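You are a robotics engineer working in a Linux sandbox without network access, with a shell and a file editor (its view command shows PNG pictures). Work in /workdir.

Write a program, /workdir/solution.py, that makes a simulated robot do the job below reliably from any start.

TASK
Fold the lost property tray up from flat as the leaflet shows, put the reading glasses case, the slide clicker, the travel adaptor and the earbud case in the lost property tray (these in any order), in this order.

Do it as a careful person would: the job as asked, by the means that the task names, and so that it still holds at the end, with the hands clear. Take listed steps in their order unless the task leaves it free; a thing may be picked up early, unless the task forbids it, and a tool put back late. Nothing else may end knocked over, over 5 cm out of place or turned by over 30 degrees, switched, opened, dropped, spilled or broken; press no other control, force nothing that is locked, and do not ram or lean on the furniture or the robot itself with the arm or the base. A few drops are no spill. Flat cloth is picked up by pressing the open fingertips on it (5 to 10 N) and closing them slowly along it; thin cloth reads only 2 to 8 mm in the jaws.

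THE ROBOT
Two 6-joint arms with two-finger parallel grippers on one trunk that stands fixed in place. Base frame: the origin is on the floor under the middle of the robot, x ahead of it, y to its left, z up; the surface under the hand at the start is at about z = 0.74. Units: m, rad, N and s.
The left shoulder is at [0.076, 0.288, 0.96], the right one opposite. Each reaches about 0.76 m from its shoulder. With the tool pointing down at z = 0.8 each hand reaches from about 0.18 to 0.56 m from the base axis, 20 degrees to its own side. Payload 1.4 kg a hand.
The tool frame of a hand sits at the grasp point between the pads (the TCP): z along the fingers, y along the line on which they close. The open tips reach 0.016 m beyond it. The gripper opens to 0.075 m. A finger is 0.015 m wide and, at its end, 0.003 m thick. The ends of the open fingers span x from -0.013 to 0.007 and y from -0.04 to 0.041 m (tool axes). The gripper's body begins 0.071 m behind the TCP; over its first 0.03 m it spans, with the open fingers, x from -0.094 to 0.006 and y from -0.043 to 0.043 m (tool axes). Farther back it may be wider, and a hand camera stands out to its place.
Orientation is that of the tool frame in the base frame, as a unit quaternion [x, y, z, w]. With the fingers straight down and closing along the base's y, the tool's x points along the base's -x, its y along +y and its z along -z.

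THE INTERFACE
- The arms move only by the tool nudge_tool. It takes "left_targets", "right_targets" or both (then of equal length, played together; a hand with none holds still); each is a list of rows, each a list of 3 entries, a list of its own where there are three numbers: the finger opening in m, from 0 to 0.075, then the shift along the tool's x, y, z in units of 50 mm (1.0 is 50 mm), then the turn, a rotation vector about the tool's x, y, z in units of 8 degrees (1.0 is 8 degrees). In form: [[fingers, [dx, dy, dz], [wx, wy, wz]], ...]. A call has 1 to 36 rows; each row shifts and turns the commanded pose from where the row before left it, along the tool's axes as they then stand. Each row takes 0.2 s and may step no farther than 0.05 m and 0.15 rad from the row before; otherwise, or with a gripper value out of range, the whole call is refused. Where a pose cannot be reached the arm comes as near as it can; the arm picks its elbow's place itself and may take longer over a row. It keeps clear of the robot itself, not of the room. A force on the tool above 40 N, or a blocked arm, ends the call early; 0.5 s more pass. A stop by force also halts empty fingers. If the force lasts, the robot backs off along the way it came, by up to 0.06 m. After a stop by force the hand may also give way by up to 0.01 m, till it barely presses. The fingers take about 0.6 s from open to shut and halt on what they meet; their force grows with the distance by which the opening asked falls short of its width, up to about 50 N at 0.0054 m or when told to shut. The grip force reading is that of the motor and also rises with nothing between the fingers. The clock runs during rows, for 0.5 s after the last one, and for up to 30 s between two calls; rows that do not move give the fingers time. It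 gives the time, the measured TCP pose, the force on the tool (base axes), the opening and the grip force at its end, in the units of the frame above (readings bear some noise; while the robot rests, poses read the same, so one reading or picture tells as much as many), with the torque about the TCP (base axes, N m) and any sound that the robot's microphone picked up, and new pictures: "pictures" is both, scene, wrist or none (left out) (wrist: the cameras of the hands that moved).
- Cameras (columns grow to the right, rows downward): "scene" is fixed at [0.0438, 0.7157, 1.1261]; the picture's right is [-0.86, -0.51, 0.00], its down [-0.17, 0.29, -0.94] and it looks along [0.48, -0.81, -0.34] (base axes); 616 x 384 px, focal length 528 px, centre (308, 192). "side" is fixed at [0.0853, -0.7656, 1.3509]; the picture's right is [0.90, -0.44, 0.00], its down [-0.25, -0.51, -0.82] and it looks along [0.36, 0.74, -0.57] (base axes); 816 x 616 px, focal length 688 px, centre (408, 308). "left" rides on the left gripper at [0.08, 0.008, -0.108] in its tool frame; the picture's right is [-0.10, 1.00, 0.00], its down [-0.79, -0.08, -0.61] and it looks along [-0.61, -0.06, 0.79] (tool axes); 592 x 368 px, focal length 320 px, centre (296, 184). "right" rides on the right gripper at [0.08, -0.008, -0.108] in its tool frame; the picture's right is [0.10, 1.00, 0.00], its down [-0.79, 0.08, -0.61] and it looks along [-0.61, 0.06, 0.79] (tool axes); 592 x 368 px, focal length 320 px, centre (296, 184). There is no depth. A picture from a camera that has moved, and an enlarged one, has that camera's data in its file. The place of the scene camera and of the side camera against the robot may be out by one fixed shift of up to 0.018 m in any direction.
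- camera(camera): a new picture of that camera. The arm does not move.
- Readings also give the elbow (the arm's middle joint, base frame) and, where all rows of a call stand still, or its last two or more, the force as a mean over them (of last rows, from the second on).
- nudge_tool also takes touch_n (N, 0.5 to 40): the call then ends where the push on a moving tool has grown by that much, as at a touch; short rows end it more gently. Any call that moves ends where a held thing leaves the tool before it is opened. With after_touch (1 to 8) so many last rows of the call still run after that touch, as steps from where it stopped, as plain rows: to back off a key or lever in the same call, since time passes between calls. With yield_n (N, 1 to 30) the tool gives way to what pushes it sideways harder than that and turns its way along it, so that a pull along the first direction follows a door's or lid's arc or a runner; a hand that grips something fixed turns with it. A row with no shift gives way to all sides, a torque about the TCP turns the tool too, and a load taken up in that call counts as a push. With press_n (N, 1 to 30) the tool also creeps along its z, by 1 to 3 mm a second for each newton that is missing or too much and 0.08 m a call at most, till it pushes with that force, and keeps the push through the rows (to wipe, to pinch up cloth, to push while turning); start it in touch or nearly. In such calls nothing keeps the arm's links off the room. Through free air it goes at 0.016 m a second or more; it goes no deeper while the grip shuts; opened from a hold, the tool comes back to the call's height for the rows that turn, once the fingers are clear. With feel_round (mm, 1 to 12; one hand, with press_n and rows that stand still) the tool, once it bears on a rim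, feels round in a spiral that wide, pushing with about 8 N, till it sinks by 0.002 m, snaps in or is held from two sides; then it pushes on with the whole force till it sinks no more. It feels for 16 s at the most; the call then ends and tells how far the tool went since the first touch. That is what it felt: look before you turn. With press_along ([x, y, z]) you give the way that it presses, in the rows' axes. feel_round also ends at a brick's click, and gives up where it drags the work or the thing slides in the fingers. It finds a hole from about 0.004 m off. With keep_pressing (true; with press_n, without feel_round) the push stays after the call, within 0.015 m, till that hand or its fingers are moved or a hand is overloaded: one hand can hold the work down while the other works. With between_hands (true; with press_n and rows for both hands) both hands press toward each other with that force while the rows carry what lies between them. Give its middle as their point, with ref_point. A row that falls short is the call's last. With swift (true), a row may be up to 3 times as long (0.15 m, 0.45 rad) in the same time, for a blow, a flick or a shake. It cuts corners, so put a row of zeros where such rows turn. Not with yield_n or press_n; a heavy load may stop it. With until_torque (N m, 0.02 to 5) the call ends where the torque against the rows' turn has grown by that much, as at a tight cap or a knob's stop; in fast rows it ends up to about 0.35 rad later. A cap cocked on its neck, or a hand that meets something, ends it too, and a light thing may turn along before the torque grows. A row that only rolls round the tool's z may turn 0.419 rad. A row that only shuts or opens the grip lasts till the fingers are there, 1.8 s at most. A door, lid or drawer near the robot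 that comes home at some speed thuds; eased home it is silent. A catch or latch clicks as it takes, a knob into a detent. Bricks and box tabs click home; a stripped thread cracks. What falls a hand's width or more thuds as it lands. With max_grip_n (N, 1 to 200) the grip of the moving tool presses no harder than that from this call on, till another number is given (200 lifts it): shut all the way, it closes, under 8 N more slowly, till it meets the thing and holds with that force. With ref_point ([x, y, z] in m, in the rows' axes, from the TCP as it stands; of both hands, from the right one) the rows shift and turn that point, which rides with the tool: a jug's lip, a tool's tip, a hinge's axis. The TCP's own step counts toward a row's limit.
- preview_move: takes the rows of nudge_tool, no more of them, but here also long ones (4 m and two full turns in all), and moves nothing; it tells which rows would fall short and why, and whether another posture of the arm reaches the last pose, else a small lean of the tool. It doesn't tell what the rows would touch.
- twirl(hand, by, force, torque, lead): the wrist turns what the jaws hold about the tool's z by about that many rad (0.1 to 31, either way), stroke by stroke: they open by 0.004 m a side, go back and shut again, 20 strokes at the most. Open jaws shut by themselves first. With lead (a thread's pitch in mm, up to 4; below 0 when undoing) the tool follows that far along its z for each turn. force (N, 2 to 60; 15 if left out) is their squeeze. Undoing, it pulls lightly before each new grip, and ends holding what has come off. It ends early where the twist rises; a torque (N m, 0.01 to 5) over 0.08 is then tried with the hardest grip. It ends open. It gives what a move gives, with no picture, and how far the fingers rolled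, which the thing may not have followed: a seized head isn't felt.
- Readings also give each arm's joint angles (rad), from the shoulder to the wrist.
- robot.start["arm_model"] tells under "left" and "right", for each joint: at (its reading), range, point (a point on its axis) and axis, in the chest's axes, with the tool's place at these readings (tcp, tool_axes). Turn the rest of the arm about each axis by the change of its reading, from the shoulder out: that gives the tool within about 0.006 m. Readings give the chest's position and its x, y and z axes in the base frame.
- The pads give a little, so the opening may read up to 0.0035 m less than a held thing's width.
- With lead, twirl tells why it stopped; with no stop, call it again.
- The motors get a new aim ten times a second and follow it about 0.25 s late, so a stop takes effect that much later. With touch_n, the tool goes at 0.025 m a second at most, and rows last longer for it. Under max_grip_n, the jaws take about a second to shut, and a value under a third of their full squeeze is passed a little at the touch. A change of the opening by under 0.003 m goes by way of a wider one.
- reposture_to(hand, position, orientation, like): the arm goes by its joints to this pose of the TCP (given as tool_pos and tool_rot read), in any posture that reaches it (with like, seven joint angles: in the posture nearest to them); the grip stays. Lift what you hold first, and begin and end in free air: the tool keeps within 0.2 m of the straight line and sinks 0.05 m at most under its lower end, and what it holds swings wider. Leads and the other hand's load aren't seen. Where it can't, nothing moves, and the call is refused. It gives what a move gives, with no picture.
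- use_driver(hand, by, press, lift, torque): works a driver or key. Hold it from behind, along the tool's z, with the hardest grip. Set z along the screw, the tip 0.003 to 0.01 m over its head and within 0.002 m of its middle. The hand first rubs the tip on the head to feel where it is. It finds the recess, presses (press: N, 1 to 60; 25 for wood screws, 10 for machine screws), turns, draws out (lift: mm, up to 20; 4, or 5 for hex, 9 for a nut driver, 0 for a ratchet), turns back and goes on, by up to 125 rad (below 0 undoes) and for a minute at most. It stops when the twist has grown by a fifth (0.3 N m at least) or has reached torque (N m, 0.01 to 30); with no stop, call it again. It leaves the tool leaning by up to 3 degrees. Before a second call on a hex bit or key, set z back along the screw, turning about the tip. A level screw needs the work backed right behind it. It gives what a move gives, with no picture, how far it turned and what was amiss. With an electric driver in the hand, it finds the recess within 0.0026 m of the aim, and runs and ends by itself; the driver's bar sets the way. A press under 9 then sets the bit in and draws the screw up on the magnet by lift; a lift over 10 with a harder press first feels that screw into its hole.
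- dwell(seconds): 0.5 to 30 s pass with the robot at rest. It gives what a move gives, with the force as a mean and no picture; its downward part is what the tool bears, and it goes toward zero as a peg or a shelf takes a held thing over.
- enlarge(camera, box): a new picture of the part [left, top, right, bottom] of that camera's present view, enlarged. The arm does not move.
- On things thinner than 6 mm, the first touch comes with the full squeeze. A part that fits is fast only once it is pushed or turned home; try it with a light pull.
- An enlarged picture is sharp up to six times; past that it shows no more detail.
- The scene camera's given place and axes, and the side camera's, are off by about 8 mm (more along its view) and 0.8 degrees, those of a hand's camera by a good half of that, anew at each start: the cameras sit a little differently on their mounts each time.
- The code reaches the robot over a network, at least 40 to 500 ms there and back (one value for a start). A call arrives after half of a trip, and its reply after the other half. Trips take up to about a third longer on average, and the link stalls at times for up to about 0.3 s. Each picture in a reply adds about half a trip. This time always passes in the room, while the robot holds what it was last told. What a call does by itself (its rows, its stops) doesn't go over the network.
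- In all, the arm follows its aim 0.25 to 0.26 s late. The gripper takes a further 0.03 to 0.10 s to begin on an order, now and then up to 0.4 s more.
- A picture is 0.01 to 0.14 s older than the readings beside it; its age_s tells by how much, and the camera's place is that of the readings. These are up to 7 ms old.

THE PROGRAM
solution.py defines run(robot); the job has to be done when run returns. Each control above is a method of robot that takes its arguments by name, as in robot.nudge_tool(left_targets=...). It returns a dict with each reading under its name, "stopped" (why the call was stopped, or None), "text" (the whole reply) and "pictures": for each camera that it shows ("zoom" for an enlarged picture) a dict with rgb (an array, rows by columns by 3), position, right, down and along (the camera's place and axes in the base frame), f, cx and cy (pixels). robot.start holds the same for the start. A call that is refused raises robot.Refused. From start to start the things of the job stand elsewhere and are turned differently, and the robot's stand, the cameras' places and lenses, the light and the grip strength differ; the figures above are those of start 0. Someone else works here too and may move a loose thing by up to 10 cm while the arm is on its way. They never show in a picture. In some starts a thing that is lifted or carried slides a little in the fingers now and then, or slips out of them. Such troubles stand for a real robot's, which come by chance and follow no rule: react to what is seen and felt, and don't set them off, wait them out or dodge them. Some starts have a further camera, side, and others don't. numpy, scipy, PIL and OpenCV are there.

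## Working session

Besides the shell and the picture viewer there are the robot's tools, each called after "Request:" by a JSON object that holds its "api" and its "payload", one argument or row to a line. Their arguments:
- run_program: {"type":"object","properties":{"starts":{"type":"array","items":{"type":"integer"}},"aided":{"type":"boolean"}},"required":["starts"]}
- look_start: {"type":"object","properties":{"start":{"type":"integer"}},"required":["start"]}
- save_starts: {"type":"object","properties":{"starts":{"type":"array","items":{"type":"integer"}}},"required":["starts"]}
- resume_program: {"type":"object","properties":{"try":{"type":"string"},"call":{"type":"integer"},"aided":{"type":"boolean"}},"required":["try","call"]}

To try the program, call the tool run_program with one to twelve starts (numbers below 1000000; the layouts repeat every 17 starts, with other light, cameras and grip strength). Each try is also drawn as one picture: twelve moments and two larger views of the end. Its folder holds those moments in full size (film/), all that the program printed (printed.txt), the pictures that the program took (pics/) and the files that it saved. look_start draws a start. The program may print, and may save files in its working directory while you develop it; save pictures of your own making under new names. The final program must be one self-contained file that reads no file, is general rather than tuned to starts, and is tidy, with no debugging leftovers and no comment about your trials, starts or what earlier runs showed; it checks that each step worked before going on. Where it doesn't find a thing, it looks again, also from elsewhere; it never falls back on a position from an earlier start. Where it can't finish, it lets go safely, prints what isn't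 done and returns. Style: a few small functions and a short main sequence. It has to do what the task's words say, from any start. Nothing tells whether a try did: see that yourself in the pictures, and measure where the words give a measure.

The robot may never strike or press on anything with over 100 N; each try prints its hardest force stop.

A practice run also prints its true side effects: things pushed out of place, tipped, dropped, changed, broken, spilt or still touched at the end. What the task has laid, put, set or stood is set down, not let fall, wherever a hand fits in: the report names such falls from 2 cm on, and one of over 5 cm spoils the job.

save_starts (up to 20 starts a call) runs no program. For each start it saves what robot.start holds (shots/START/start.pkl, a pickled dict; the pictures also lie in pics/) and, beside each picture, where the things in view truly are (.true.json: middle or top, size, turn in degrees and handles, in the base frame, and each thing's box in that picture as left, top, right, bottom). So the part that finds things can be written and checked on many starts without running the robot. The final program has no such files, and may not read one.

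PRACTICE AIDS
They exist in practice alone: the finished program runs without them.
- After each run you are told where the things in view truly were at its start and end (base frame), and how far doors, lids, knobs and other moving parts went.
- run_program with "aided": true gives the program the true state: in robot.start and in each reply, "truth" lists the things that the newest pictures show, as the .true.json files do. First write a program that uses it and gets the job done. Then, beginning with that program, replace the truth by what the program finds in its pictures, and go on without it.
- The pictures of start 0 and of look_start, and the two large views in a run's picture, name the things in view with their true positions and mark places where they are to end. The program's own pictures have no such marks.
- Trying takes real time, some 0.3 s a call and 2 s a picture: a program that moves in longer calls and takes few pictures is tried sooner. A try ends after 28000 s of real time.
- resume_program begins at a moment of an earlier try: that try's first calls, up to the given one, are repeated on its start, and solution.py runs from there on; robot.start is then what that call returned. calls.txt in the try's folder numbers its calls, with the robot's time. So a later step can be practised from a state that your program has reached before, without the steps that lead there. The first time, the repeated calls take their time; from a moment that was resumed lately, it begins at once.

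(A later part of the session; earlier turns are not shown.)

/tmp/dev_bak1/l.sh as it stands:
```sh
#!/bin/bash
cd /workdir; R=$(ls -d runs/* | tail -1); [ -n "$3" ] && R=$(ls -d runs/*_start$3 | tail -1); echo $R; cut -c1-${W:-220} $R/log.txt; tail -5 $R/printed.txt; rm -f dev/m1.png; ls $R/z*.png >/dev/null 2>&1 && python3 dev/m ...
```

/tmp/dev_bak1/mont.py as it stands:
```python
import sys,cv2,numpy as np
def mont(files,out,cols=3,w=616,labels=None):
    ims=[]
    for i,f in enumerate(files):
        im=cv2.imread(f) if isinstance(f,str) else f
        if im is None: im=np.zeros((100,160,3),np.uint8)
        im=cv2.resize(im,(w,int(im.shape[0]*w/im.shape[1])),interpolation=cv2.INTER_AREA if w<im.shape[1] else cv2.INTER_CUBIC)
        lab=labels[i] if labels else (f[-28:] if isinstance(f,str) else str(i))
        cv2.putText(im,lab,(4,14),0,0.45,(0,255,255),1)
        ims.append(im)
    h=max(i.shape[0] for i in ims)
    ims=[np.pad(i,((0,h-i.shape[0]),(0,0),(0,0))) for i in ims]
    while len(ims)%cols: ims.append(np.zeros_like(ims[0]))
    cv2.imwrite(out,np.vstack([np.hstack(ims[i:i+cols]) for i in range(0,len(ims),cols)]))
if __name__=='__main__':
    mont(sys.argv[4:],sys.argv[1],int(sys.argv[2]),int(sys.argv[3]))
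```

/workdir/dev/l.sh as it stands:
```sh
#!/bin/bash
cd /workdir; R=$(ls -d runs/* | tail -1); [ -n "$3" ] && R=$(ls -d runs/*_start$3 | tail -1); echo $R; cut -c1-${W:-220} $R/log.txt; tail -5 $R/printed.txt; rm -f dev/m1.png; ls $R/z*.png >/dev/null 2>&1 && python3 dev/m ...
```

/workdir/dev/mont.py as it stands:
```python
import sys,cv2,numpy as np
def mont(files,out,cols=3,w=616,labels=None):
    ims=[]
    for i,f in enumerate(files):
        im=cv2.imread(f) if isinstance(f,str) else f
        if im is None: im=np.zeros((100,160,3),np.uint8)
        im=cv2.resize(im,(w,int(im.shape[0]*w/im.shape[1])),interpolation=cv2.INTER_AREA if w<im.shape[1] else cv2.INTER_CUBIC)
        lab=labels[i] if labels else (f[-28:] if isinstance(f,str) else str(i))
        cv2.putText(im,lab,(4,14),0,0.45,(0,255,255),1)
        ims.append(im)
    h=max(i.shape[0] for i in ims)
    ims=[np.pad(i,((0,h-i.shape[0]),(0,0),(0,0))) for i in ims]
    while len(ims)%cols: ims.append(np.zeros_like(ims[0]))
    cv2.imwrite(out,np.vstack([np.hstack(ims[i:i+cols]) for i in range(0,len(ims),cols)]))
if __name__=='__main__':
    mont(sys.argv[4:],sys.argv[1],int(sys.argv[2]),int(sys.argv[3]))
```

Request:
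{"api": "run_program", "payload": {
  "starts": [4,11],
  "aided": true
}}

```text
start 4: the program ran to its end; ended at 360 s after 223 calls; force stops 0; side effects: none; picture: runs/082_start4/film.png
truly, at the start (base frame, m): lost property tray middle [0.401, -0.001, 0.741], turned 97.0 degrees; reading glasses case middle [0.439, 0.33, 0.756], turned -54.0 degrees; lost property tray inside top [0.397, -0.002, 0.743], turned 97.0 degrees; slide clicker middle [0.426, -0.485, 0.75], turned 120.0 degrees; travel adaptor middle [0.309, -0.352, 0.759], turned -102.0 degrees; earbud case middle [0.292, 0.314, 0.752], turned 23.0 degrees; lost property tray right back ear middle [0.282, 0.14, 0.741], turned to 0.0 degrees (shut 90.0, open 0.0); lost property tray right outer wall middle [0.384, 0.148, 0.741], turned to 0.0 degrees (shut 90.0, open 0.0); lost property tray right wall top middle [0.38, 0.177, 0.741], turned to 0.0 degrees (shut 90.0, open 0.0); lost property tray right inner wall middle [0.377, 0.207, 0.741], turned to 0.0 degrees (shut 90.0, open 0.0); lost property tray back wall middle [0.299, -0.013, 0.741], turned to 0.0 degrees (shut 90.0, open 0.0); lost property tray right front ear middle [0.485, 0.164, 0.741], turned to 0.0 degrees (shut 90.0, open 0.0); lost property tray left back ear middle [0.318, -0.166, 0.741], turned to 0.0 degrees (shut 90.0, open 0.0); lost property tray front wall middle [0.504, 0.011, 0.741], turned to 0.0 degrees (shut 90.0, open 0.0); lost property tray left wall top middle [0.422, -0.18, 0.741], turned to 0.0 degrees (shut 90.0, open 0.0); lost property tray left outer wall middle [0.419, -0.15, 0.741], turned to 0.0 degrees (shut 90.0, open 0.0)
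truly, at the end (base frame, m): lost property tray middle [0.389, 0.018, 0.741], turned 87.0 degrees; reading glasses case middle [0.439, 0.33, 0.756], turned -54.0 degrees; lost property tray inside top [0.385, 0.018, 0.743], turned 87.0 degrees; slide clicker middle [0.426, -0.485, 0.75], turned 120.0 degrees; travel adaptor middle [0.309, -0.352, 0.759], turned -102.0 degrees; earbud case middle [0.292, 0.314, 0.752], turned 23.0 degrees; lost property tray left front ear middle [0.466, -0.14, 0.766], turned to -4.4 degrees (shut 90.0, open 0.0); lost property tray front wall middle [0.472, 0.014, 0.768], turned to 77.1 degrees (shut 90.0, open 0.0); lost property tray left outer wall middle [0.381, -0.132, 0.742], turned to 0.9 degrees (shut 90.0, open 0.0); lost property tray left wall top middle [0.38, -0.161, 0.742], turned to -0.2 degrees (shut 90.0, open 0.0); lost property tray left inner wall middle [0.378, -0.191, 0.743], turned to 0.2 degrees (shut 90.0, open 0.0); lost property tray left back ear middle [0.281, -0.13, 0.751], turned to 1.2 degrees (shut 90.0, open 0.0); lost property tray back wall middle [0.288, 0.024, 0.751], turned to 21.4 degrees (shut 90.0, open 0.0); lost property tray right back ear middle [0.298, 0.178, 0.751], turned to -0.3 degrees (shut 90.0, open 0.0); card tray leaflet middle [0.706, -0.111, 0.873], turned -80.0 degrees; lost property tray right front ear middle [0.482, 0.168, 0.766], turned to -4.4 degrees (shut 90.0, open 0.0)
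truly, parts that move: lost property tray right back ear turns from 90 (shut) to 0 (open) degrees: 0 at the start, -0.4 to 0.1 on the way, -0.3 at the end; lost property tray right outer wall turns from 90 (shut) to 0 (open) degrees: 0 at the start, 0 to 1.7 on the way, 0.1 at the end; lost property tray right wall top turns from 90 (shut) to 0 (open) degrees: 0 at the start, -0.1 to 0 on the way, -0.1 at the end; lost property tray right inner wall turns from 90 (shut) to 0 (open) degrees: 0 at the start, 0 to 0 on the way, -0 at the end; lost property tray back wall turns from 90 (shut) to 0 (open) degrees: 0 at the start, 0 to 51.1 on the way, 21.4 at the end; lost property tray right front ear turns from 90 (shut) to 0 (open) degrees: 0 at the start, -17.6 to 0.2 on the way, -4.4 at the end; lost property tray left back ear turns from 90 (shut) to 0 (open) degrees: 0 at the start, -0.3 to 1.5 on the way, 1.2 at the end; lost property tray front wall turns from 90 (shut) to 0 (open) degrees: 0 at the start, 0 to 143 on the way, 77.1 at the end

start 11: the program ran to its end; ended at 625 s after 371 calls; force stops 1, the hardest at 40 N; side effects: none; picture: runs/082_start11/film.png
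truly, at the start (base frame, m): lost property tray middle [0.368, 0.009, 0.741], turned -74.0 degrees; reading glasses case middle [0.391, 0.394, 0.756], turned -175.0 degrees; lost property tray inside top [0.372, 0.01, 0.743], turned -74.0 degrees; slide clicker middle [0.329, -0.398, 0.75], turned -16.0 degrees; travel adaptor middle [0.238, -0.315, 0.759], turned 21.0 degrees; earbud case middle [0.224, 0.302, 0.752], turned 58.0 degrees; lost property tray right front ear middle [0.314, -0.168, 0.741], turned to 0.0 degrees (shut 90.0, open 0.0); lost property tray front wall middle [0.269, -0.02, 0.741], turned to 0.0 degrees (shut 90.0, open 0.0); lost property tray right outer wall middle [0.411, -0.135, 0.741], turned to 0.0 degrees (shut 90.0, open 0.0); lost property tray left outer wall middle [0.326, 0.153, 0.741], turned to 0.0 degrees (shut 90.0, open 0.0); lost property tray left wall top middle [0.317, 0.182, 0.741], turned to 0.0 degrees (shut 90.0, open 0.0); lost property tray right wall top middle [0.419, -0.163, 0.741], turned to 0.0 degrees (shut 90.0, open 0.0); lost property tray left inner wall middle [0.309, 0.21, 0.741], turned to 0.0 degrees (shut 90.0, open 0.0); lost property tray left front ear middle [0.227, 0.128, 0.741], turned to 0.0 degrees (shut 90.0, open 0.0); lost property tray right inner wall middle [0.427, -0.191, 0.741], turned to 0.0 degrees (shut 90.0, open 0.0); lost property tray left back ear middle [0.422, 0.186, 0.741], turned to 0.0 degrees (shut 90.0, open 0.0)
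truly, at the end (base frame, m): lost property tray middle [0.392, 0.0, 0.741], turned -90.0 degrees; reading glasses case middle [0.391, 0.394, 0.756], turned -175.0 degrees; lost property tray inside top [0.396, 0.0, 0.743], turned -90.0 degrees; slide clicker middle [0.329, -0.398, 0.75], turned -16.0 degrees; travel adaptor middle [0.238, -0.315, 0.759], turned 21.0 degrees; earbud case middle [0.224, 0.302, 0.752], turned 58.0 degrees; lost property tray right front ear middle [0.328, -0.132, 0.78], turned to 69.2 degrees (shut 90.0, open 0.0); lost property tray left wall top middle [0.392, 0.141, 0.788], turned to 151.9 degrees (shut 90.0, open 0.0); lost property tray right inner wall middle [0.392, -0.21, 0.742], turned to 0.1 degrees (shut 90.0, open 0.0); lost property tray left outer wall middle [0.392, 0.133, 0.766], turned to 67.2 degrees (shut 90.0, open 0.0); lost property tray left front ear middle [0.316, 0.09, 0.772], turned to 150.4 degrees (shut 90.0, open 0.0); lost property tray right wall top middle [0.392, -0.18, 0.742], turned to 0.1 degrees (shut 90.0, open 0.0); lost property tray left inner wall middle [0.392, 0.122, 0.766], turned to 11.7 degrees (shut 90.0, open 0.0); lost property tray right outer wall middle [0.392, -0.15, 0.742], turned to 0.1 degrees (shut 90.0, open 0.0); lost property tray right back ear middle [0.453, -0.132, 0.78], turned to 70.2 degrees (shut 90.0, open 0.0); lost property tray left back ear middle [0.468, 0.089, 0.771], turned to 152.4 degrees (shut 90.0, open 0.0)
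truly, parts that move: lost property tray right front ear turns from 90 (shut) to 0 (open) degrees: 0 at the start, -1.4 to 151.5 on the way, 69.2 at the end; lost property tray front wall turns from 90 (shut) to 0 (open) degrees: 0 at the start, 0 to 136.4 on the way, 56.7 at the end; lost property tray right outer wall turns from 90 (shut) to 0 (open) degrees: 0 at the start, 0 to 1.7 on the way, 0.1 at the end; lost property tray left outer wall turns from 90 (shut) to 0 (open) degrees: 0 at the start, 0 to 116.1 on the way, 67.2 at the end; lost property tray left wall top turns from 90 (shut) to 0 (open) degrees: 0 at the start, 0 to 161.1 on the way, 151.9 at the end; lost property tray right wall top turns from 90 (shut) to 0 (open) degrees: 0 at the start, 0 to 0.5 on the way, 0.1 at the end; lost property tray left inner wall turns from 90 (shut) to 0 (open) degrees: 0 at the start, -11.1 to 12.5 on the way, 11.7 at the end; lost property tray left front ear turns from 90 (shut) to 0 (open) degrees: 0 at the start, -1.7 to 171.3 on the way, 150.4 at the end
```

```bash
cd /workdir; W=130 dev/l.sh 3 450 4; echo; W=130 dev/l.sh 3 450 11
```

```text
runs/082_start4
CAL [ 0.3924 -0.0026  7.165 ] 1467 1629 0.2 [2, 2]
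CKPT cal 13
drag [ 0.395  -0.0026  0.    ] [ 0.393 -0.003  3.487]
 in (207,-1,4) g66 b(0,-0) 0 0 | y10 -0
 16 (199,46,4) g66 b(0,-0) 12 3 | y8 -0
 32 (179,101,4) g66 b(0,-0) 28 4 | y1 -0
 54 (97,151,9) g66 b(0,-0) 5 1 | y10 -0
F=0.8 N=7.2 oR=0.3 | tray 10,0,1 -0 tilt 0
look 0.015 [ 0.393 -0.003  3.523] [6, 0]  tray 10,1,1 -1
 in (207,1,4) g66 b(0,-0) 1 1 | y10 -1
 16 (197,49,5) g66 b(0,-0) 15 1 | y7 -1
 32 (176,102,4) g66 b(0,-0) 30 3 | y0 -1
 54 (125,161,4) g66 b(0,-0) 51 3 | y-19 -1
 back (215,79,3) g66 b(0,-0) 17 1 | y6 -1
F=1.0 N=17.1 oL=0.4 oR=0.4 | tray 9,-0,1 -1 tilt 0
look 0.018 [ 0.392 -0.004  3.196] [14, 0]  tray 10,1,1 -0
 in (204,2,5) g65 b(0,-0) 0 18 | y-10 -1
 16 (189,51,5) g65 b(0,-0) 10 33 | y-12 -0
 32 (163,102,6) g65 b(0,-0) 26 34 | y-19 -0
 54 (105,161,7) g65 b(0,-0) 50 32 | y-38 -1
 back (211,77,4) g65 b(0,-0) 17 23 | y-14 -1
F=16.5 N=22.6 oL=0.4 oR=0.5 | tray 11,2,1 -1 tilt 0
look 0.017 [ 0.393 -0.003  3.153] [20, 16]  tray 10,1,1 -1
CKPT lever 80
STOP the held thing left th step:445<seize:454<wall:636 [[2, -1, 0], [4, 3, 21]] row 7 (right
F r 22/42/0 21/44/11
STOP the held thing left th step:445<seize:454<wall:636 [[0, -1, -2], [0, 1, 21]] row 7 (right
F r 22/43/0 22/40/13
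  seen 20.9/15.8 miss 0.011 [ 0.387 -0.001  1.866]  tray 10,1,1 0 
STOP the held thing left th step:445<seize:454<wall:636 [[0, 0, 0], [-3, 0, 20]] row 8 (right
F r 22/43/0 22/39/17
  seen 21.0/15.7 miss 0.011 [ 0.385 -0.001  1.212]  tray 9,1,1 -0 
STOP the held thing left th step:445<seize:454<wall:636 [[-1, 0, 0], [3, 1, 20]] row 7 (right
F r 22/42/0 21/40/16
  seen 21.5/16.0 miss 0.011 [0.382 0.001 0.75 ]  tray 9,1,1 -1 
STOP the held thing left th step:445<seize:454<wall:636 [[0, 0, 0], [0, 0, 21]] row 7 (right
F r 22/43/0 18/42/10
STOP the held thing left th step:445<seize:454<wall:636 [[-1, 0, 0], [-4, 0, 21]] row 7 (right
F r 22/43/0 20/40/11
STOP the arm was blocked (h step:445<overfold:473<wall:638 [[-1, 0, 0], [0, -2, 11]] row 3 (right
  LAG 93 18.0 [ 0.  4.  2. 12. -2.  3.]
F r 16/49/16 16/49/16 26/48/16 41/48/15 56/48/12 71/48/10 76/42/12 c79/33/18 c82/27/20 c47/15/0 c45/0/46
F r 63/32/1 77/18/4 97/12/10 c98/2/26 114/2/60 126/2/60 139/3/60 143/3/60 81/2/60
wall

runs/082_start11
CAL [ 0.3707  0.0135 17.9878] 1472 1638 0.2 [2, 2]
CKPT cal 13
drag [0.395  0.0135 0.    ] [0.385 0.012 9.607]
drag [0.395 0.012 0.   ] [0.392 0.011 3.546]
 in (201,0,5) g65 b(0,-0) 0 0 | y-6 -2
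 16 (195,46,5) g65 b(0,-0) 12 3 | y-8 -2
 32 (139,90,11) g65 b(0,-0) 2 0 | y-6 -2
F=0.5 N=3.2 | tray -6,-7,1 -2 tilt 0
look 0.026 [0.392 0.011 3.598] [2, 0]  tray -6,-7,1 -
 in (204,-1,5) g65 b(0,-0) 1 0 | y-6 -2
 16 (194,48,5) g65 b(0,-0) 14 2 | y-9 -2
 32 (172,100,4) g65 b(0,-0) 29 4 | y-16 -2
 54 (120,159,4) g65 b(0,-0) 52 3 | y-36 -2
 back (213,80,3) g64 b(0,-0) 17 1 | y-10 -2
F=1.1 N=17.4 oL=0.6 oR=0.5 | tray -6,-6,1 -2 tilt 0
look 0.025 [0.392 0.012 3.269] [15, 0]  tray -7,-7,1 -
 in (206,1,4) g65 b(0,-0) 0 18 | y7 -1
 16 (191,51,5) g65 b(0,-0) 11 34 | y5 -1
 32 (163,102,6) g65 b(0,-0) 26 36 | y-2 -1
 54 (106,159,7) g65 b(0,-0) 50 32 | y-21 -1
 back (212,77,4) g65 b(0,-0) 17 24 | y3 -1
F=16.9 N=23.1 oL=0.5 oR=0.5 | tray -6,-7,1 -2 tilt 0
look 0.024 [0.393 0.012 3.055] [22, 15]  tray -6,-7,1 -
CKPT lever 102
F l 21/48/8 21/48/16 35/48/14 50/47/10 66/46/11 81/46/10 84/46/10
F l 57/34/2 75/15/5 98/3/10 112/3/12 126/4/18 140/4/52 142/6/52 80/2/52
F done 78.38586806063824
N l 26/46/11 26/46/11 39/45/15 55/45/13 72/43/14 76/41/12 c83/31/17 c101/16/19 c132/2/24 136/2/53 85/2/52
drag [0.405  0.0047 0.    ] [0.407 0.003 1.779]
N done 73.26956883047126
CKPT walls 181
look 0.026 [0.398 0.014 2.314] [0, -2]  tray -6,-8,1 -
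eNL 12°/2mm/52N/(-1,-1,0) 151°/2mm/52N/(2,-5,-0) -> 77.6
eFL 5°/2mm/52N/(-2,1,2) 151°/2mm/52N/(-1,-1,1) -> 77.6
look 0.026 [0.397 0.013 2.886] [30, 74]  tray -6,-6,1 -
eNL 78°/0mm/40N/(-2,1,1) -> 77.6
look 0.027 [0.397 0.013 2.834] [73, 73]  tray -6,-6,1 -
look 0.025 [0.394 0.014 2.395] [-1, -1]  tray -4,-8,1 -
eNR 12°/2mm/52N/(-1,-0,-0) 152°/2mm/52N/(8,4,-2) -> 78.8
eFR 5°/2mm/52N/(-2,-0,2) 152°/2mm/52N/(-8,-7,1) -> 78.1
look 0.027 [0.392 0.015 1.348] [74, 73]  tray -4,-10,1 
F=77.4 N=72.7 eFL=77.4 eFR=78.1 eNL=77.5 eNR=78.7 oR=0.3 | tray -4,-10,1 -1 tilt 0
CKPT ears 245
 in (106,0,4) g60 b(0,-0) 0 0 0 | 77 73 77 77 y-10 -1
 20 (101,31,4) g60 b(0,-0) 10 7 7 | 77 73 77 77 y-10 -1
 45 (79,69,3) g60 b(0,-0) 30 11 10 | 77 73 77 77 y-10 -1
 (46, 87) (56,87,8) g50 b(2,0) 43 14 12 | 77 73 77 77 y-10 -1
 (16, 93) (11,94,11) g50 b(0,-0) 74 8 7 | 74 71 84 84 y-10 -1
 (-12, 92) (-15,92,10) g50 b(0,-0) 90 7 6 | 74 71 91 91 y-10 -1
 (-40, 80) (-39,80,4) g50 b(1,1) 99 24 12 | 71 68 125 118 y-10 -1
 back (85,83,10) g50 b(0,-0) 52 9 1 | 70 67 78 78 y-11 -1
 round (106,43,40) g46 b(0,-0) 52 9 1 | 70 67 78 78 y-10 -1
 (55, 42) (55,40,42) g46 b(0,-0) 71 9 1 | 70 67 82 81 y-10 -1
 (21, 43) (22,40,43) g45 b(0,-0) 95 11 1 | 70 67 103 102 y-10 -1
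 (9, 42) (11,42,36) g44 b(0,-0) 103 20 6 | 68 66 138 132 y-11 -1
 (4, 38) (0,42,23) g42 b(1,4) 110 50 7 | 61 61 150 148 y-11 -1
 (3, 31) (-10,35,14) g40 b(-3,3) 113 92 6 | 56 56 169 169 y-11 -1
 (2, 22) (-13,27,6) g36 b(-4,2) 110 115 7 | 58 56 172 171 y-10 -1
 (2, 13) (-17,26,4) g33 b(-4,4) 108 119 6 | 58 56 171 171 y-10 -1
 (2, 8) (-7,27,2) g21 b(-4,4) 89 146 2 | 59 57 165 164 y-10 -1
 pinch (-7,28,4) g18 b(-4,4) 86 160 -11 | 59 57 164 162 y-10 -1
 press (-6,25,5) g18 b(-4,4) 85 161 -11 | 59 57 163 162 y-10 -1
STOP the force on the tool  roll_end:671 [[0, -1, 25], [0, 0, 17]] row 1 (left 
 open (-5,19,5) g28 b(0,-0) 69 155 8 | 59 57 153 151 y-21 -1
 off (18,113,-3) g34 b(0,-0) 68 152 12 | 60 57 152 150 y-19 -1
F=59.5 N=56.7 eFL=152.3 eFR=77.6 eNL=150.4 eNR=78.3 iL=11.7 oL=67.9 oR=0.5 tL=151.9 | tray 0,-19,1 -1 tilt 0
 in (124,-2,1) g60 b(0,-0) 0 0 0 | 60 57 78 78 y17 -1
 20 (89,35,4) g60 b(0,-0) 0 0 0 | 60 57 78 78 y17 -1
 45 (64,68,5) g60 b(0,-0) 0 0 0 | 60 57 78 78 y17 -1
 (46, 87) (43,83,9) g50 b(-1,-2) 0 0 0 | 60 57 78 78 y17 -1
 (16, 93) (13,98,9) g50 b(-1,-1) 0 0 0 | 60 57 78 78 y17 -1
 (-12, 92) (-9,90,8) g50 b(-1,-2) 0 0 0 | 60 57 78 78 y17 -1
 (-40, 80) (-42,78,4) g50 b(-2,-3) 0 0 0 | 60 57 78 78 y17 -1
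 back (89,85,7) g50 b(0,-0) 0 0 0 | 60 57 78 78 y17 -1
 round (113,46,37) g46 b(0,-0) 0 0 0 | 60 57 78 78 y17 -1
 (55, 42) (57,42,40) g46 b(2,1) 0 0 0 | 60 57 77 78 y17 -1
 (21, 43) (20,44,41) g45 b(2,1) 0 0 0 | 60 57 77 78 y16 -1
 (9, 42) (10,39,33) g44 b(1,-1) 0 0 0 | 60 57 77 78 y16 -1
 (4, 38) (3,37,21) g42 b(-0,-3) 0 0 0 | 60 57 77 78 y16 -1
 (3, 31) (6,27,9) g39 b(1,-4) 0 0 0 | 60 57 77 78 y16 -1
 (2, 22) (3,20,2) g36 b(0,-4) 0 0 0 | 60 57 77 78 y16 -1
 (2, 13) (3,14,-1) g32 b(0,-4) 0 0 0 | 60 57 77 78 y16 -1
 (2, 8) (4,8,-2) g20 b(0,-2) 0 0 0 | 60 57 77 78 y16 -1
 pinch (7,1,-3) g0 b(0,-2) 0 0 0 | 60 57 77 78 y16 -1
 press (9,2,-3) g0 b(0,-2) 0 0 0 | 60 57 76 78 y16 -1
 open (23,7,-3) g34 b(0,-0) 0 0 0 | 60 57 70 69 y16 -1
 off (18,115,-3) g34 b(0,-0) 0 0 0 | 60 57 70 69 y16 -1
F=59.5 N=56.7 eFL=152.4 eFR=70.2 eNL=150.4 eNR=69.2 iL=11.7 oL=67.2 tL=151.9 | tray -1,-15,1 -1 tilt 0
```

View /workdir/runs/082_start11/film.png

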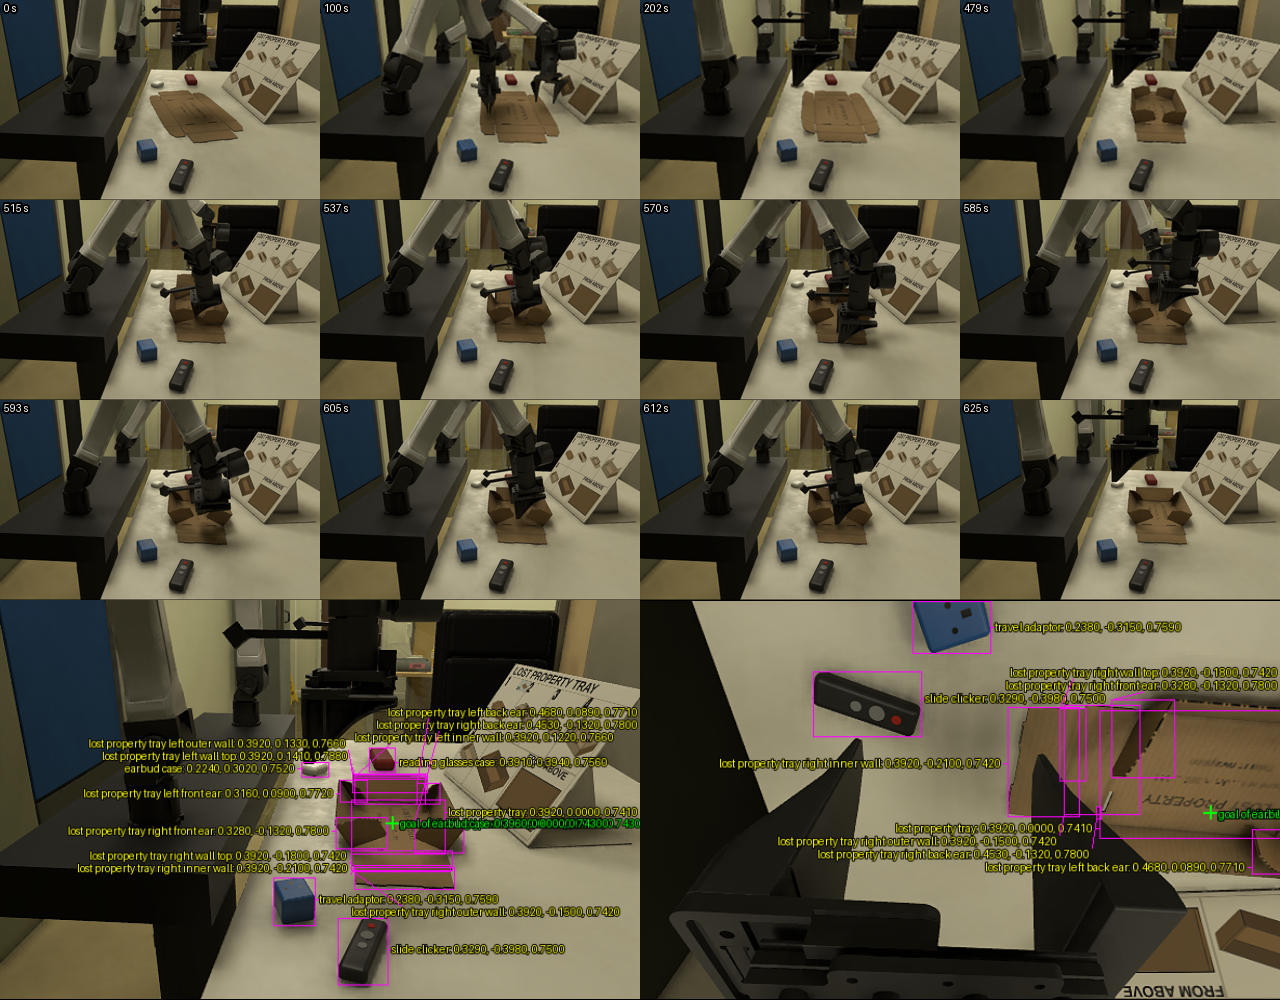

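```bash
cd /workdir; cat dev/vis.py; cat dev/trk.py dev/dbg.py; ls runs/082_start11 runs/082_start11/pics | head -50
```

```text
import numpy as np, cv2
from scipy.spatial.transform import Rotation as Rot
from scipy.ndimage import map_coordinates
def rv(v): return cv2.Rodrigues(np.array(v,float))[0]
def Rz(a): return rv([0,0,np.radians(a)])
TABLE=0.74; HALF=0.0015
def tray_panels():
    """name: (parent, hinge point, hinge axis, outline); flat blank, x across, y along, in m"""
    P={'floor':(None,(0,0),(0,0,1),[(76.5,-123.3),(76.5,123.3),(-76.5,123.3),(-76.5,-123.3)])}
    for a in(1,-1):
        P['wall',a]=('floor',(76.5*a,0),(0,-a,0),[(76.5*a,-120),(129.3*a,-120),(129.3*a,120),(76.5*a,120)])
        P['outer',a]=('floor',(0,123.3*a),(a,0,0),[(77.5,123.3*a),(77.5,176.3*a),(-77.5,176.3*a),(-77.5,123.3*a)])
        P['top',a]=(('outer',a),(0,176.3*a),(a,0,0),[(73.5,176.3*a),(73.3,183*a),(-73.3,183*a),(-73.5,176.3*a)])
        P['inner',a]=(('top',a),(0,183*a),(a,0,0),[(x,y*a) for x,y in[(73.3,183),(70.2,233),(55,233),(54,236),(28,236),(27,233),(-27,233),(-28,236),(-54,236),(-55,233),(-70.2,233),(-73.3,183)]])
        for b in(1,-1):
            P['ear',a,b]=(('wall',a),(0,119.9*b),(b,0,0),[(x*a,y*b) for x,y in[(79.5,120),(127.5,120),(123.7,167),(111,191.3),(82.8,191.3),(79.5,188)]])
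    out={}
    for k,(par,h,ax,poly) in P.items():
        poly=np.array(poly)/1000
        if cv2.contourArea(poly.astype(np.float32),True)<0: poly=poly[::-1]
        out[k]=(par,np.array([h[0]/1000,h[1]/1000,0]),np.array(ax,float),np.c_[poly,np.zeros(len(poly))])
    return out
PANELS=tray_panels(); NAMES=list(PANELS)
def edge_samples(step=0.005):
    S=[]
    for i,k in enumerate(NAMES):
        poly=PANELS[k][3]
        for p,q in zip(poly,np.roll(poly,-1,0)):
            L=np.linalg.norm(q-p); n=int(L/step); t=(q-p)/L
            for s in(np.arange(n)+.5)/max(n,1): S.append([i,*(p+s*(q-p)),*t,t[1],-t[0],0])
    S+=[[0,0.0402*a,0.1165*b,0,1,0,0,0,1,0] for a in(1,-1) for b in(1,-1)]
    S=np.array(S); return S[:,0].astype(int),S[:,1:4],S[:,4:7],S[:,7:10]
SI,SP,ST,SN=edge_samples()
def frames(pose,ang):
    F={'floor':(Rz(pose[2]),np.array([pose[0],pose[1],TABLE+HALF]))}
    for k in NAMES[1:]:
        par,h,ax,_=PANELS[k]; R,t=F[par]; r=rv(ax*np.radians(ang.get(k,0)))
        F[k]=(R@r,t+R@(h-r@h))
    return np.array([F[k][0] for k in NAMES]),np.array([F[k][1] for k in NAMES])
def cam_of(pic): return np.array(pic['position']),np.array([pic['right'],pic['down'],pic['along']]).T
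def proj(pic,cam,P):
    d=(P-cam[0])@cam[1]; z=np.maximum(d[...,2:],0.01)
    return d[...,:2]/z*pic['f']+[pic['cx']-.5,pic['cy']-.5]
def tints(rgb):
    im=cv2.GaussianBlur(rgb.astype(np.float32),(0,0),0.7)+3; L=np.log(im)
    return L[...,0]-L[...,1],L[...,1]-L[...,2],im.max(2)
def card_tint(rgb):
    rg,gb,v=tints(rgb); w=(v>90)&(rg+gb<0.42)&(rg+gb>0.05)
    return np.array([0.16,0.22])+((np.median(rg[w]),np.median(gb[w])) if w.sum()>2000 else (0.05,0.2))
def classify(pic):
    if 'cls' not in pic:
        known=getattr(pic.get('arm'),'tint',None); rg,gb,v=tints(pic['rgb']); t=card_tint(pic['rgb']) if known is None else known
        rg,gb=rg-t[0],gb-t[1]; low=-0.08 if known is None else -0.05
        card=(rg>low)&(rg<0.18)&(rg+gb>-0.18)&(gb>-0.14)&(v>42); back=~card&(rg<low)&(v>62)
        if known is not None: back=(back|(v<42))&~pic['arm'].blind
        pic['cls']=card,back,np.log(pic['rgb'].astype(np.float32).sum(2)+30),rg
    return pic['cls']
def cover(pic,cam,Rs,ts,first=0):
    H,W=pic['rgb'].shape[:2]; m=np.zeros((H,W),np.uint8)
    for k,R,t in list(zip(NAMES,Rs,ts))[first:]:
        for s in(-HALF,0,HALF):
            cv2.fillPoly(m,[np.clip(proj(pic,cam,(PANELS[k][3]+[0,0,s])@R.T+t)*16,-3e5,3e5).round().astype(np.int32)],1,shift=4)
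    return m
def points(Rs,ts,idx,side): return np.einsum('nij,nj->ni',Rs[SI[idx]],SP[idx]+side[:,None]*[0,0,HALF])+ts[SI[idx]]
def match(pic,cam,Rs,ts,reach):
    """silhouette samples of the model and where the picture has them"""
    card,table,lum,_=classify(pic); H,W=card.shape; idx=np.arange(len(SI)); one=np.ones(len(SI))
    a,b=proj(pic,cam,points(Rs,ts,idx,one)),proj(pic,cam,points(Rs,ts,idx,-one))
    P=points(Rs,ts,idx,0*one); m=proj(pic,cam,P)
    t=proj(pic,cam,P+0.002*np.einsum('nij,nj->ni',Rs[SI],ST))-m; o=proj(pic,cam,P+0.002*np.einsum('nij,nj->ni',Rs[SI],SN))-m
    n=np.c_[t[:,1],-t[:,0]]/(np.linalg.norm(t,axis=1)[:,None]+1e-9); n*=np.sign((n*o).sum(1))[:,None]
    side=np.sign(((a-b)*n).sum(1)); uv=np.where(side[:,None]>0,a,b)
    ok=(uv>2).all(1)&(uv[:,0]<W-3)&(uv[:,1]<H-3)&(((P-cam[0])@cam[1])[:,2]>0.04)
    cov=cover(pic,cam,Rs,ts)
    for d in(2.5,5): ok&=map_coordinates(cov,(uv+d*n).T[::-1],order=0)==0
    idx,uv,n,side=idx[ok],uv[ok],n[ok],side[ok]
    w=max(3,reach//3); s=np.arange(-reach-w-3,reach+w+3); g=(uv[:,None]+s[None,:,None]*n[:,None]).transpose(2,0,1)[::-1]
    C,T=[np.cumsum(map_coordinates(x.astype(np.float32),g,order=0),1) for x in(card,table)]
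    j=np.arange(w+3,len(s)-w-3)
    inn=(C[:,j-2]-C[:,j-2-w])/w; out=(T[:,j+w]-T[:,j])/w
    sc=np.minimum(inn,out)+0.2*(inn+out)-0.25*(T[:,j]-T[:,j-2])/2-0.15*np.abs(s[j])/reach
    best=sc.argmax(1); r=np.arange(len(idx)); good=np.minimum(inn,out)[r,best]>0.6
    fine=s[j[best]][:,None]+np.arange(-3,3.6,0.5)
    Lp=map_coordinates(lum,(uv[:,None]+fine[...,None]*n[:,None]).transpose(2,0,1)[::-1],order=1,mode='nearest')
    gr=np.maximum(np.diff(Lp,axis=1)*np.sign(Lp[:,-1:]-Lp[:,:1]+0.1),0)**3+1e-12; d=(gr*(fine[:,1:]-0.25)).sum(1)/gr.sum(1)
    found=[idx[good],side[good],(uv+d[:,None]*n)[good],n[good]]
    return (*map(np.concatenate,zip(found,*slots(pic,cam,Rs,ts,reach))),len(idx))
def slots(pic,cam,Rs,ts,reach):
    """where the picture has the floor's slots"""
    card,back,_,rg=classify(pic); H,W=card.shape; hidden=cover(pic,cam,Rs,ts,1); r=min(reach+2,20)
    for i in range(len(SI)-4,len(SI)):
        box=lambda x,y:proj(pic,cam,(SP[i]+np.array([(x,y,HALF),(-x,y,HALF),(-x,-y,HALF),(x,-y,HALF)]))@Rs[0].T+ts[0])
        inner,outer=box(0.0157,0.0022),box(0.021,0.0045); lo=np.floor(outer.min(0)).astype(int); hi=np.ceil(outer.max(0)).astype(int)+1; mid=inner.mean(0)
        if (lo<r).any() or (hi>[W-r,H-r]).any() or map_coordinates(hidden,inner.T[::-1],order=0).any(): continue
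        masks=[cv2.resize(cv2.fillPoly(np.zeros(4*(hi-lo)[::-1],np.float32),[((q-lo+0.375)*4).round().astype(np.int32)],1),None,fx=0.25,fy=0.25,interpolation=cv2.INTER_AREA) for q in(inner,outer)]
        if masks[0].sum()<20: continue
        ring=masks[1]-masks[0]; part=np.s_[lo[1]-r:hi[1]+r,lo[0]-r:hi[0]+r]
        score=cv2.matchTemplate(np.clip(-rg[part],0,0.16).astype(np.float32),masks[0]/masks[0].sum()-ring/ring.sum(),cv2.TM_CCORR)
        score*=cv2.matchTemplate(card[part].astype(np.float32),ring/ring.sum(),cv2.TM_CCORR)>0.6
        if score.max()<0.04: continue
        w=np.maximum(score-0.85*score.max(),0); at=mid-r+[(w*k).sum()/w.sum() for k in np.indices(w.shape)[::-1]]
        yield np.full(8,i),np.ones(8),np.tile(at,(8,1)),np.tile(np.eye(2),(4,1))
def fit(pics,model,x0,sigma,reaches=(40,25,12,6,4),mean=None,extra=lambda x:np.zeros(0)):
    """model(x) -> (Rs, ts, cams)"""
    x=np.array(x0,float); mean=x.copy() if mean is None else mean; sigma=np.array(sigma,float)
    for reach in reaches:
        Rs,ts,cams=model(x); M=[match(p,c,Rs,ts,reach) for p,c in zip(pics,cams)]
        def res(x):
            Rs,ts,cams=model(x)
            return np.concatenate([((proj(p,c,points(Rs,ts,m[0],m[1]))-m[2])*m[3]).sum(1) for p,c,m in zip(pics,cams,M)])
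        r=res(x); Jm=np.array([(res(x+0.01*sigma*e)-r)/0.01 for e in np.eye(len(x))]).T
        re=extra(x); Je=np.array([(extra(x+0.01*sigma*e)-re)/0.01 for e in np.eye(len(x))]).T
        d=np.zeros(len(x)); k=max(0.8,reach/6)
        for it in range(8):
            e=r+Jm@d; w=1/(1+(e/(k*(3 if it<2 else 1)))**2)/(2*k)**2
            A=Jm.T@(w[:,None]*Jm)+Je.T@Je+np.eye(len(x)); d=-np.linalg.solve(A,Jm.T@(w*r)+Je.T@re+(x-mean)/sigma)
        x=x+d*sigma
    e=res(x); return x,dict(n=len(e),inl=int((np.abs(e)<1.5).sum()),tot=sum(m[4] for m in M),rms=float(np.median(np.abs(e))) if len(e) else 9,sd=np.sqrt(np.diag(np.linalg.inv(A)))*sigma,M=M,A=A)
def draw(pic,cam,Rs,ts,M=None):
    im=np.clip(pic['rgb'][...,::-1]*1.3,0,255).astype(np.uint8).copy()
    for k,R,t in zip(NAMES,Rs,ts):
        cv2.polylines(im,[np.clip(proj(pic,cam,PANELS[k][3]@R.T+t)*16,-3e5,3e5).round().astype(np.int32)],True,(0,255,0),1,cv2.LINE_AA,shift=4)
    if M is not None:
        for p in M[2]: cv2.circle(im,tuple(p.round().astype(int)),1,(0,0,255),-1)
    return im
def agreement(pics,cams,Rs,ts):
    """card pixels that the model explains, and pixels that speak against it"""
    yes=no=0
    for pic,cam in zip(pics,cams):
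        card,table=classify(pic)[:2]; m=cover(pic,cam,Rs,ts); near=cv2.dilate(m,np.ones((31,31),np.uint8))>0; m=m>0
        yes+=(card&m).sum(); no+=(table&m).sum()+(card&near&~m).sum()
    return yes,no
def refit(pics,pose,ang,joints,spread,reaches):
    """fits the tray's pose and its creases to hand pictures; the last picture fixes the frame"""
    loose=[c for c in NAMES[1:] if c not in joints and (ang.get(c,0)>5 or c[0]=='ear' and ang.get(('wall',c[1]),0)>55)]
    free=[*joints,*loose]; n=len(free); k=len(pics); base=[hand_cam(p,p['err']) for p in pics]
    folds=lambda x:{**ang,**dict(zip(free,x[3:]))}
    def model(x):
        cams=[]
        for ((t,_),(c,C)),e in zip(base,x[3+n:].reshape(k,6)): r=rv(e[3:]); cams.append((t+e[:3]+r@(c-t),r@C))
        return (*frames(x[:3],folds(x)),cams)
    sd=np.r_[.015,.015,4,[spread]*len(joints),[4]*len(loose),[.006,.006,.005,.02,.02,.02]*(k-1),.0003,.0003,.004,.02,.02,.004]
    x,info=fit(pics,model,np.r_[pose,[ang.get(c,0) for c in free],np.zeros(6*k)],sd,reaches)
    Rs,ts,cams=model(x); yes,no=agreement(pics,cams,Rs,ts)
    return no/(yes+1),x[:3],folds(x),info,(Rs,ts,cams),x
def refine(pics,pose,ang,joints=(),guesses=((),),spread=12,reaches=(30,18,9,4)):
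    return min((refit(pics,pose,{**ang,**dict(zip(joints,k))},joints,spread,reaches) for k in guesses),key=lambda r:r[0])
import pickle
from PIL import Image
np.set_printoptions(precision=4,suppress=True,linewidth=200)
LOG=open('log.txt','w')
def print(*a): LOG.write(' '.join(map(str,a))+'\n'); LOG.flush()
def tkey(g,k):
    flip=(g.truth['tray']['yaw']-g.pose[2])%360>180; w=k.split()
    a={'back':'N','front':'F'} if not flip else {'back':'F','front':'N'}; b={'right':'L','left':'R'} if not flip else {'right':'R','left':'L'}
    if w[-1]=='ear': return 'e'+a[w[1]]+b[w[0]]
    if len(w)==2: return a[w[0]]
    return {'outer':'o','wall':'t','inner':'i'}[w[1]]+b[w[0]]
def state(g):
    t=g.truth['tray']; d=g.local(np.array(t['centre']))*1000
    return ' '.join(sorted(f"{tkey(g,k)}={t['now']:.1f}" for k,t in g.truth.items() if 'now' in t and abs(t['now'])>0.25))+f" | tray {d[0]:.0f},{d[1]:.0f},{d[2]:.0f} {(t['yaw']-g.pose[2])%180-90:.0f} tilt {t['tilt']}"
def show(g,a,tag='',off=(0,0,0.016)):
    p,R=a.true(); f=lambda p,R:(g.local(p+R@np.array(off))*1000).round(0).astype(int)
    print(tag,a.name[0],'tip',f(p,R),'aim',f(*a.goal),'gap',round(a.width*1000),'|',state(g))
def zoom(g,P,half,name,cam='scene'):
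    c=g.robot.start['pictures'][cam]; H,W=c['rgb'].shape[:2]; u,v=proj(c,cam_of(c),np.array(P)); w=half*c['f']/((P-c['position'])@c['along']); h=w*H/W
    r=g.robot.enlarge(camera=cam,box=[int(max(0,u-w)),int(max(0,v-h)),int(min(W,u+w)),int(min(H,v+h))]); g.note(r)
    Image.fromarray(r['pictures']['zoom']['rgb']).save(f'z{len(ZN):02d}_{name}.png'); ZN.append(1)
def snap(g,a,name):
    pic=g.shot(a); Image.fromarray(pic['rgb']).save(f'z{len(ZN):02d}_{name}.png'); ZN.append(1); return pic
ZN=[]
def keep(pic): return {k:(v.name if k=='arm' else v) for k,v in pic.items() if k!='cls'}
def sh(g,A,t):
    p,R=A.true(); print(t,[(g.local(p+R@[0,k*A.width/2,0.016])*1000).round().astype(int).tolist() for k in(1,-1)],round(A.width*1e3,1),g.r[A.name+'_grip_force'],(Rz(-g.pose[2])@A.force).round().astype(int),state(g))
def ang(g,key):
    if key not in [tkey(g,k) for k,t in g.truth.items() if "now" in t]: return 0
    return next(t['now'] for k,t in g.truth.items() if 'now' in t and tkey(g,k)==key)
def brief(g,A,key):
    f=Rz(-g.pose[2])@A.force
    return f"{ang(g,key):.0f}°/{A.width*1e3:.0f}mm/{g.r[A.name+'_grip_force']:.0f}N/({f[0]:.0f},{f[1]:.0f},{f[2]:.0f})"
SHOTS=[]
def peek(g,A,tag):
    "aided stand-in for the camera: keeps the picture and the truth"
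    return
    k=keep(pic); k.update(tag=tag,err=A.err,pose=g.pose.copy(),ang={tkey(g,n):t['now'] for n,t in g.truth.items() if 'now' in t}); SHOTS.append(k)
    pickle.dump(SHOTS,open('shots.pkl','wb'))
def tipzoom(g,A,name):
    r=g.robot.enlarge(camera=A.name,box=[166,60,426,222]); g.note(r)
    Image.fromarray(r['pictures']['zoom']['rgb']).save(f'z{len(ZN):02d}_{name}.png'); ZN.append(1)
class Count:
    def __init__(s,robot): s.robot=robot; s.n=0; s.start=robot.start; s.Refused=robot.Refused
    def __getattr__(s,k):
        def f(**kw): s.n+=1; return getattr(s.robot,k)(**kw)
        return f
def ckpt(g,name):
    d={k:v for k,v in g.__dict__.items() if k in('pose','t0','ang','truth')}; st=g.robot.start
    pickle.dump((d,[a.__dict__ for a in g.arms],{k:v for k,v in st.items() if k!='pictures' or name=='cal'},g.robot.n),open(name+'.pkl','wb')); print('CKPT',name,g.robot.n)
CAL='/workdir/runs/041_start4/cal.pkl'
def resume(robot,path):
    if robot.start['time_s']<1:
        g=Rig(Count(robot)); d,arms=pickle.load(open(path,'rb'))[:2]; g.__dict__.update(d); g.swing({a:home(a) for a in g.arms}); return g
    d,arms,st,*n=pickle.load(open(path,'rb')); robot=Count(robot); robot.n=n[0] if n else 13; now=robot.start; robot.start=dict(st,pictures=pickle.load(open(CAL,'rb'))[2]['pictures']); g=Rig(robot); g.__dict__.update(d)
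    for a,k in zip(g.arms,arms): a.__dict__.update(k); a.read(now)
    return g
def keepshots(g,pics):
    SHOTS.append(([keep(p) for p in pics],g.pose.copy(),dict(g.ang),{tkey(g,n):t['now'] for n,t in g.truth.items() if 'now' in t})); pickle.dump(SHOTS,open('shots.pkl','wb'))
import inspect
def where(): return '<'.join(f'{f.function}:{f.lineno}' for f in inspect.stack()[2:] if f.function not in('go','swing','play','follow','run','<module>','run_path') and 'solution' in f.filename)[:40]
runs/082_start11:
cal.pkl
calls.txt
ears.pkl
film
film.png
lever.pkl
log.txt
pics
printed.txt
shots.pkl
solution.py
walls.pkl
z00_done.png
z01_over.png
z02_down.png
z03_done.png

runs/082_start11/pics:
000_left.json
000_left.png
000_right.json
000_right.png
000_scene.json
000_scene.png
000_side.json
000_side.png
002_left.json
002_left.png
003_left.json
003_left.png
005_left.json
005_left.png
006_left.json
006_left.png
007_left.json
007_left.png
010_right.json
010_right.png
011_right.json
011_right.png
013_right.json
013_right.png
014_right.json
014_right.png
015_right.json
015_right.png
041_left.json
041_left.png
064_left.json
```

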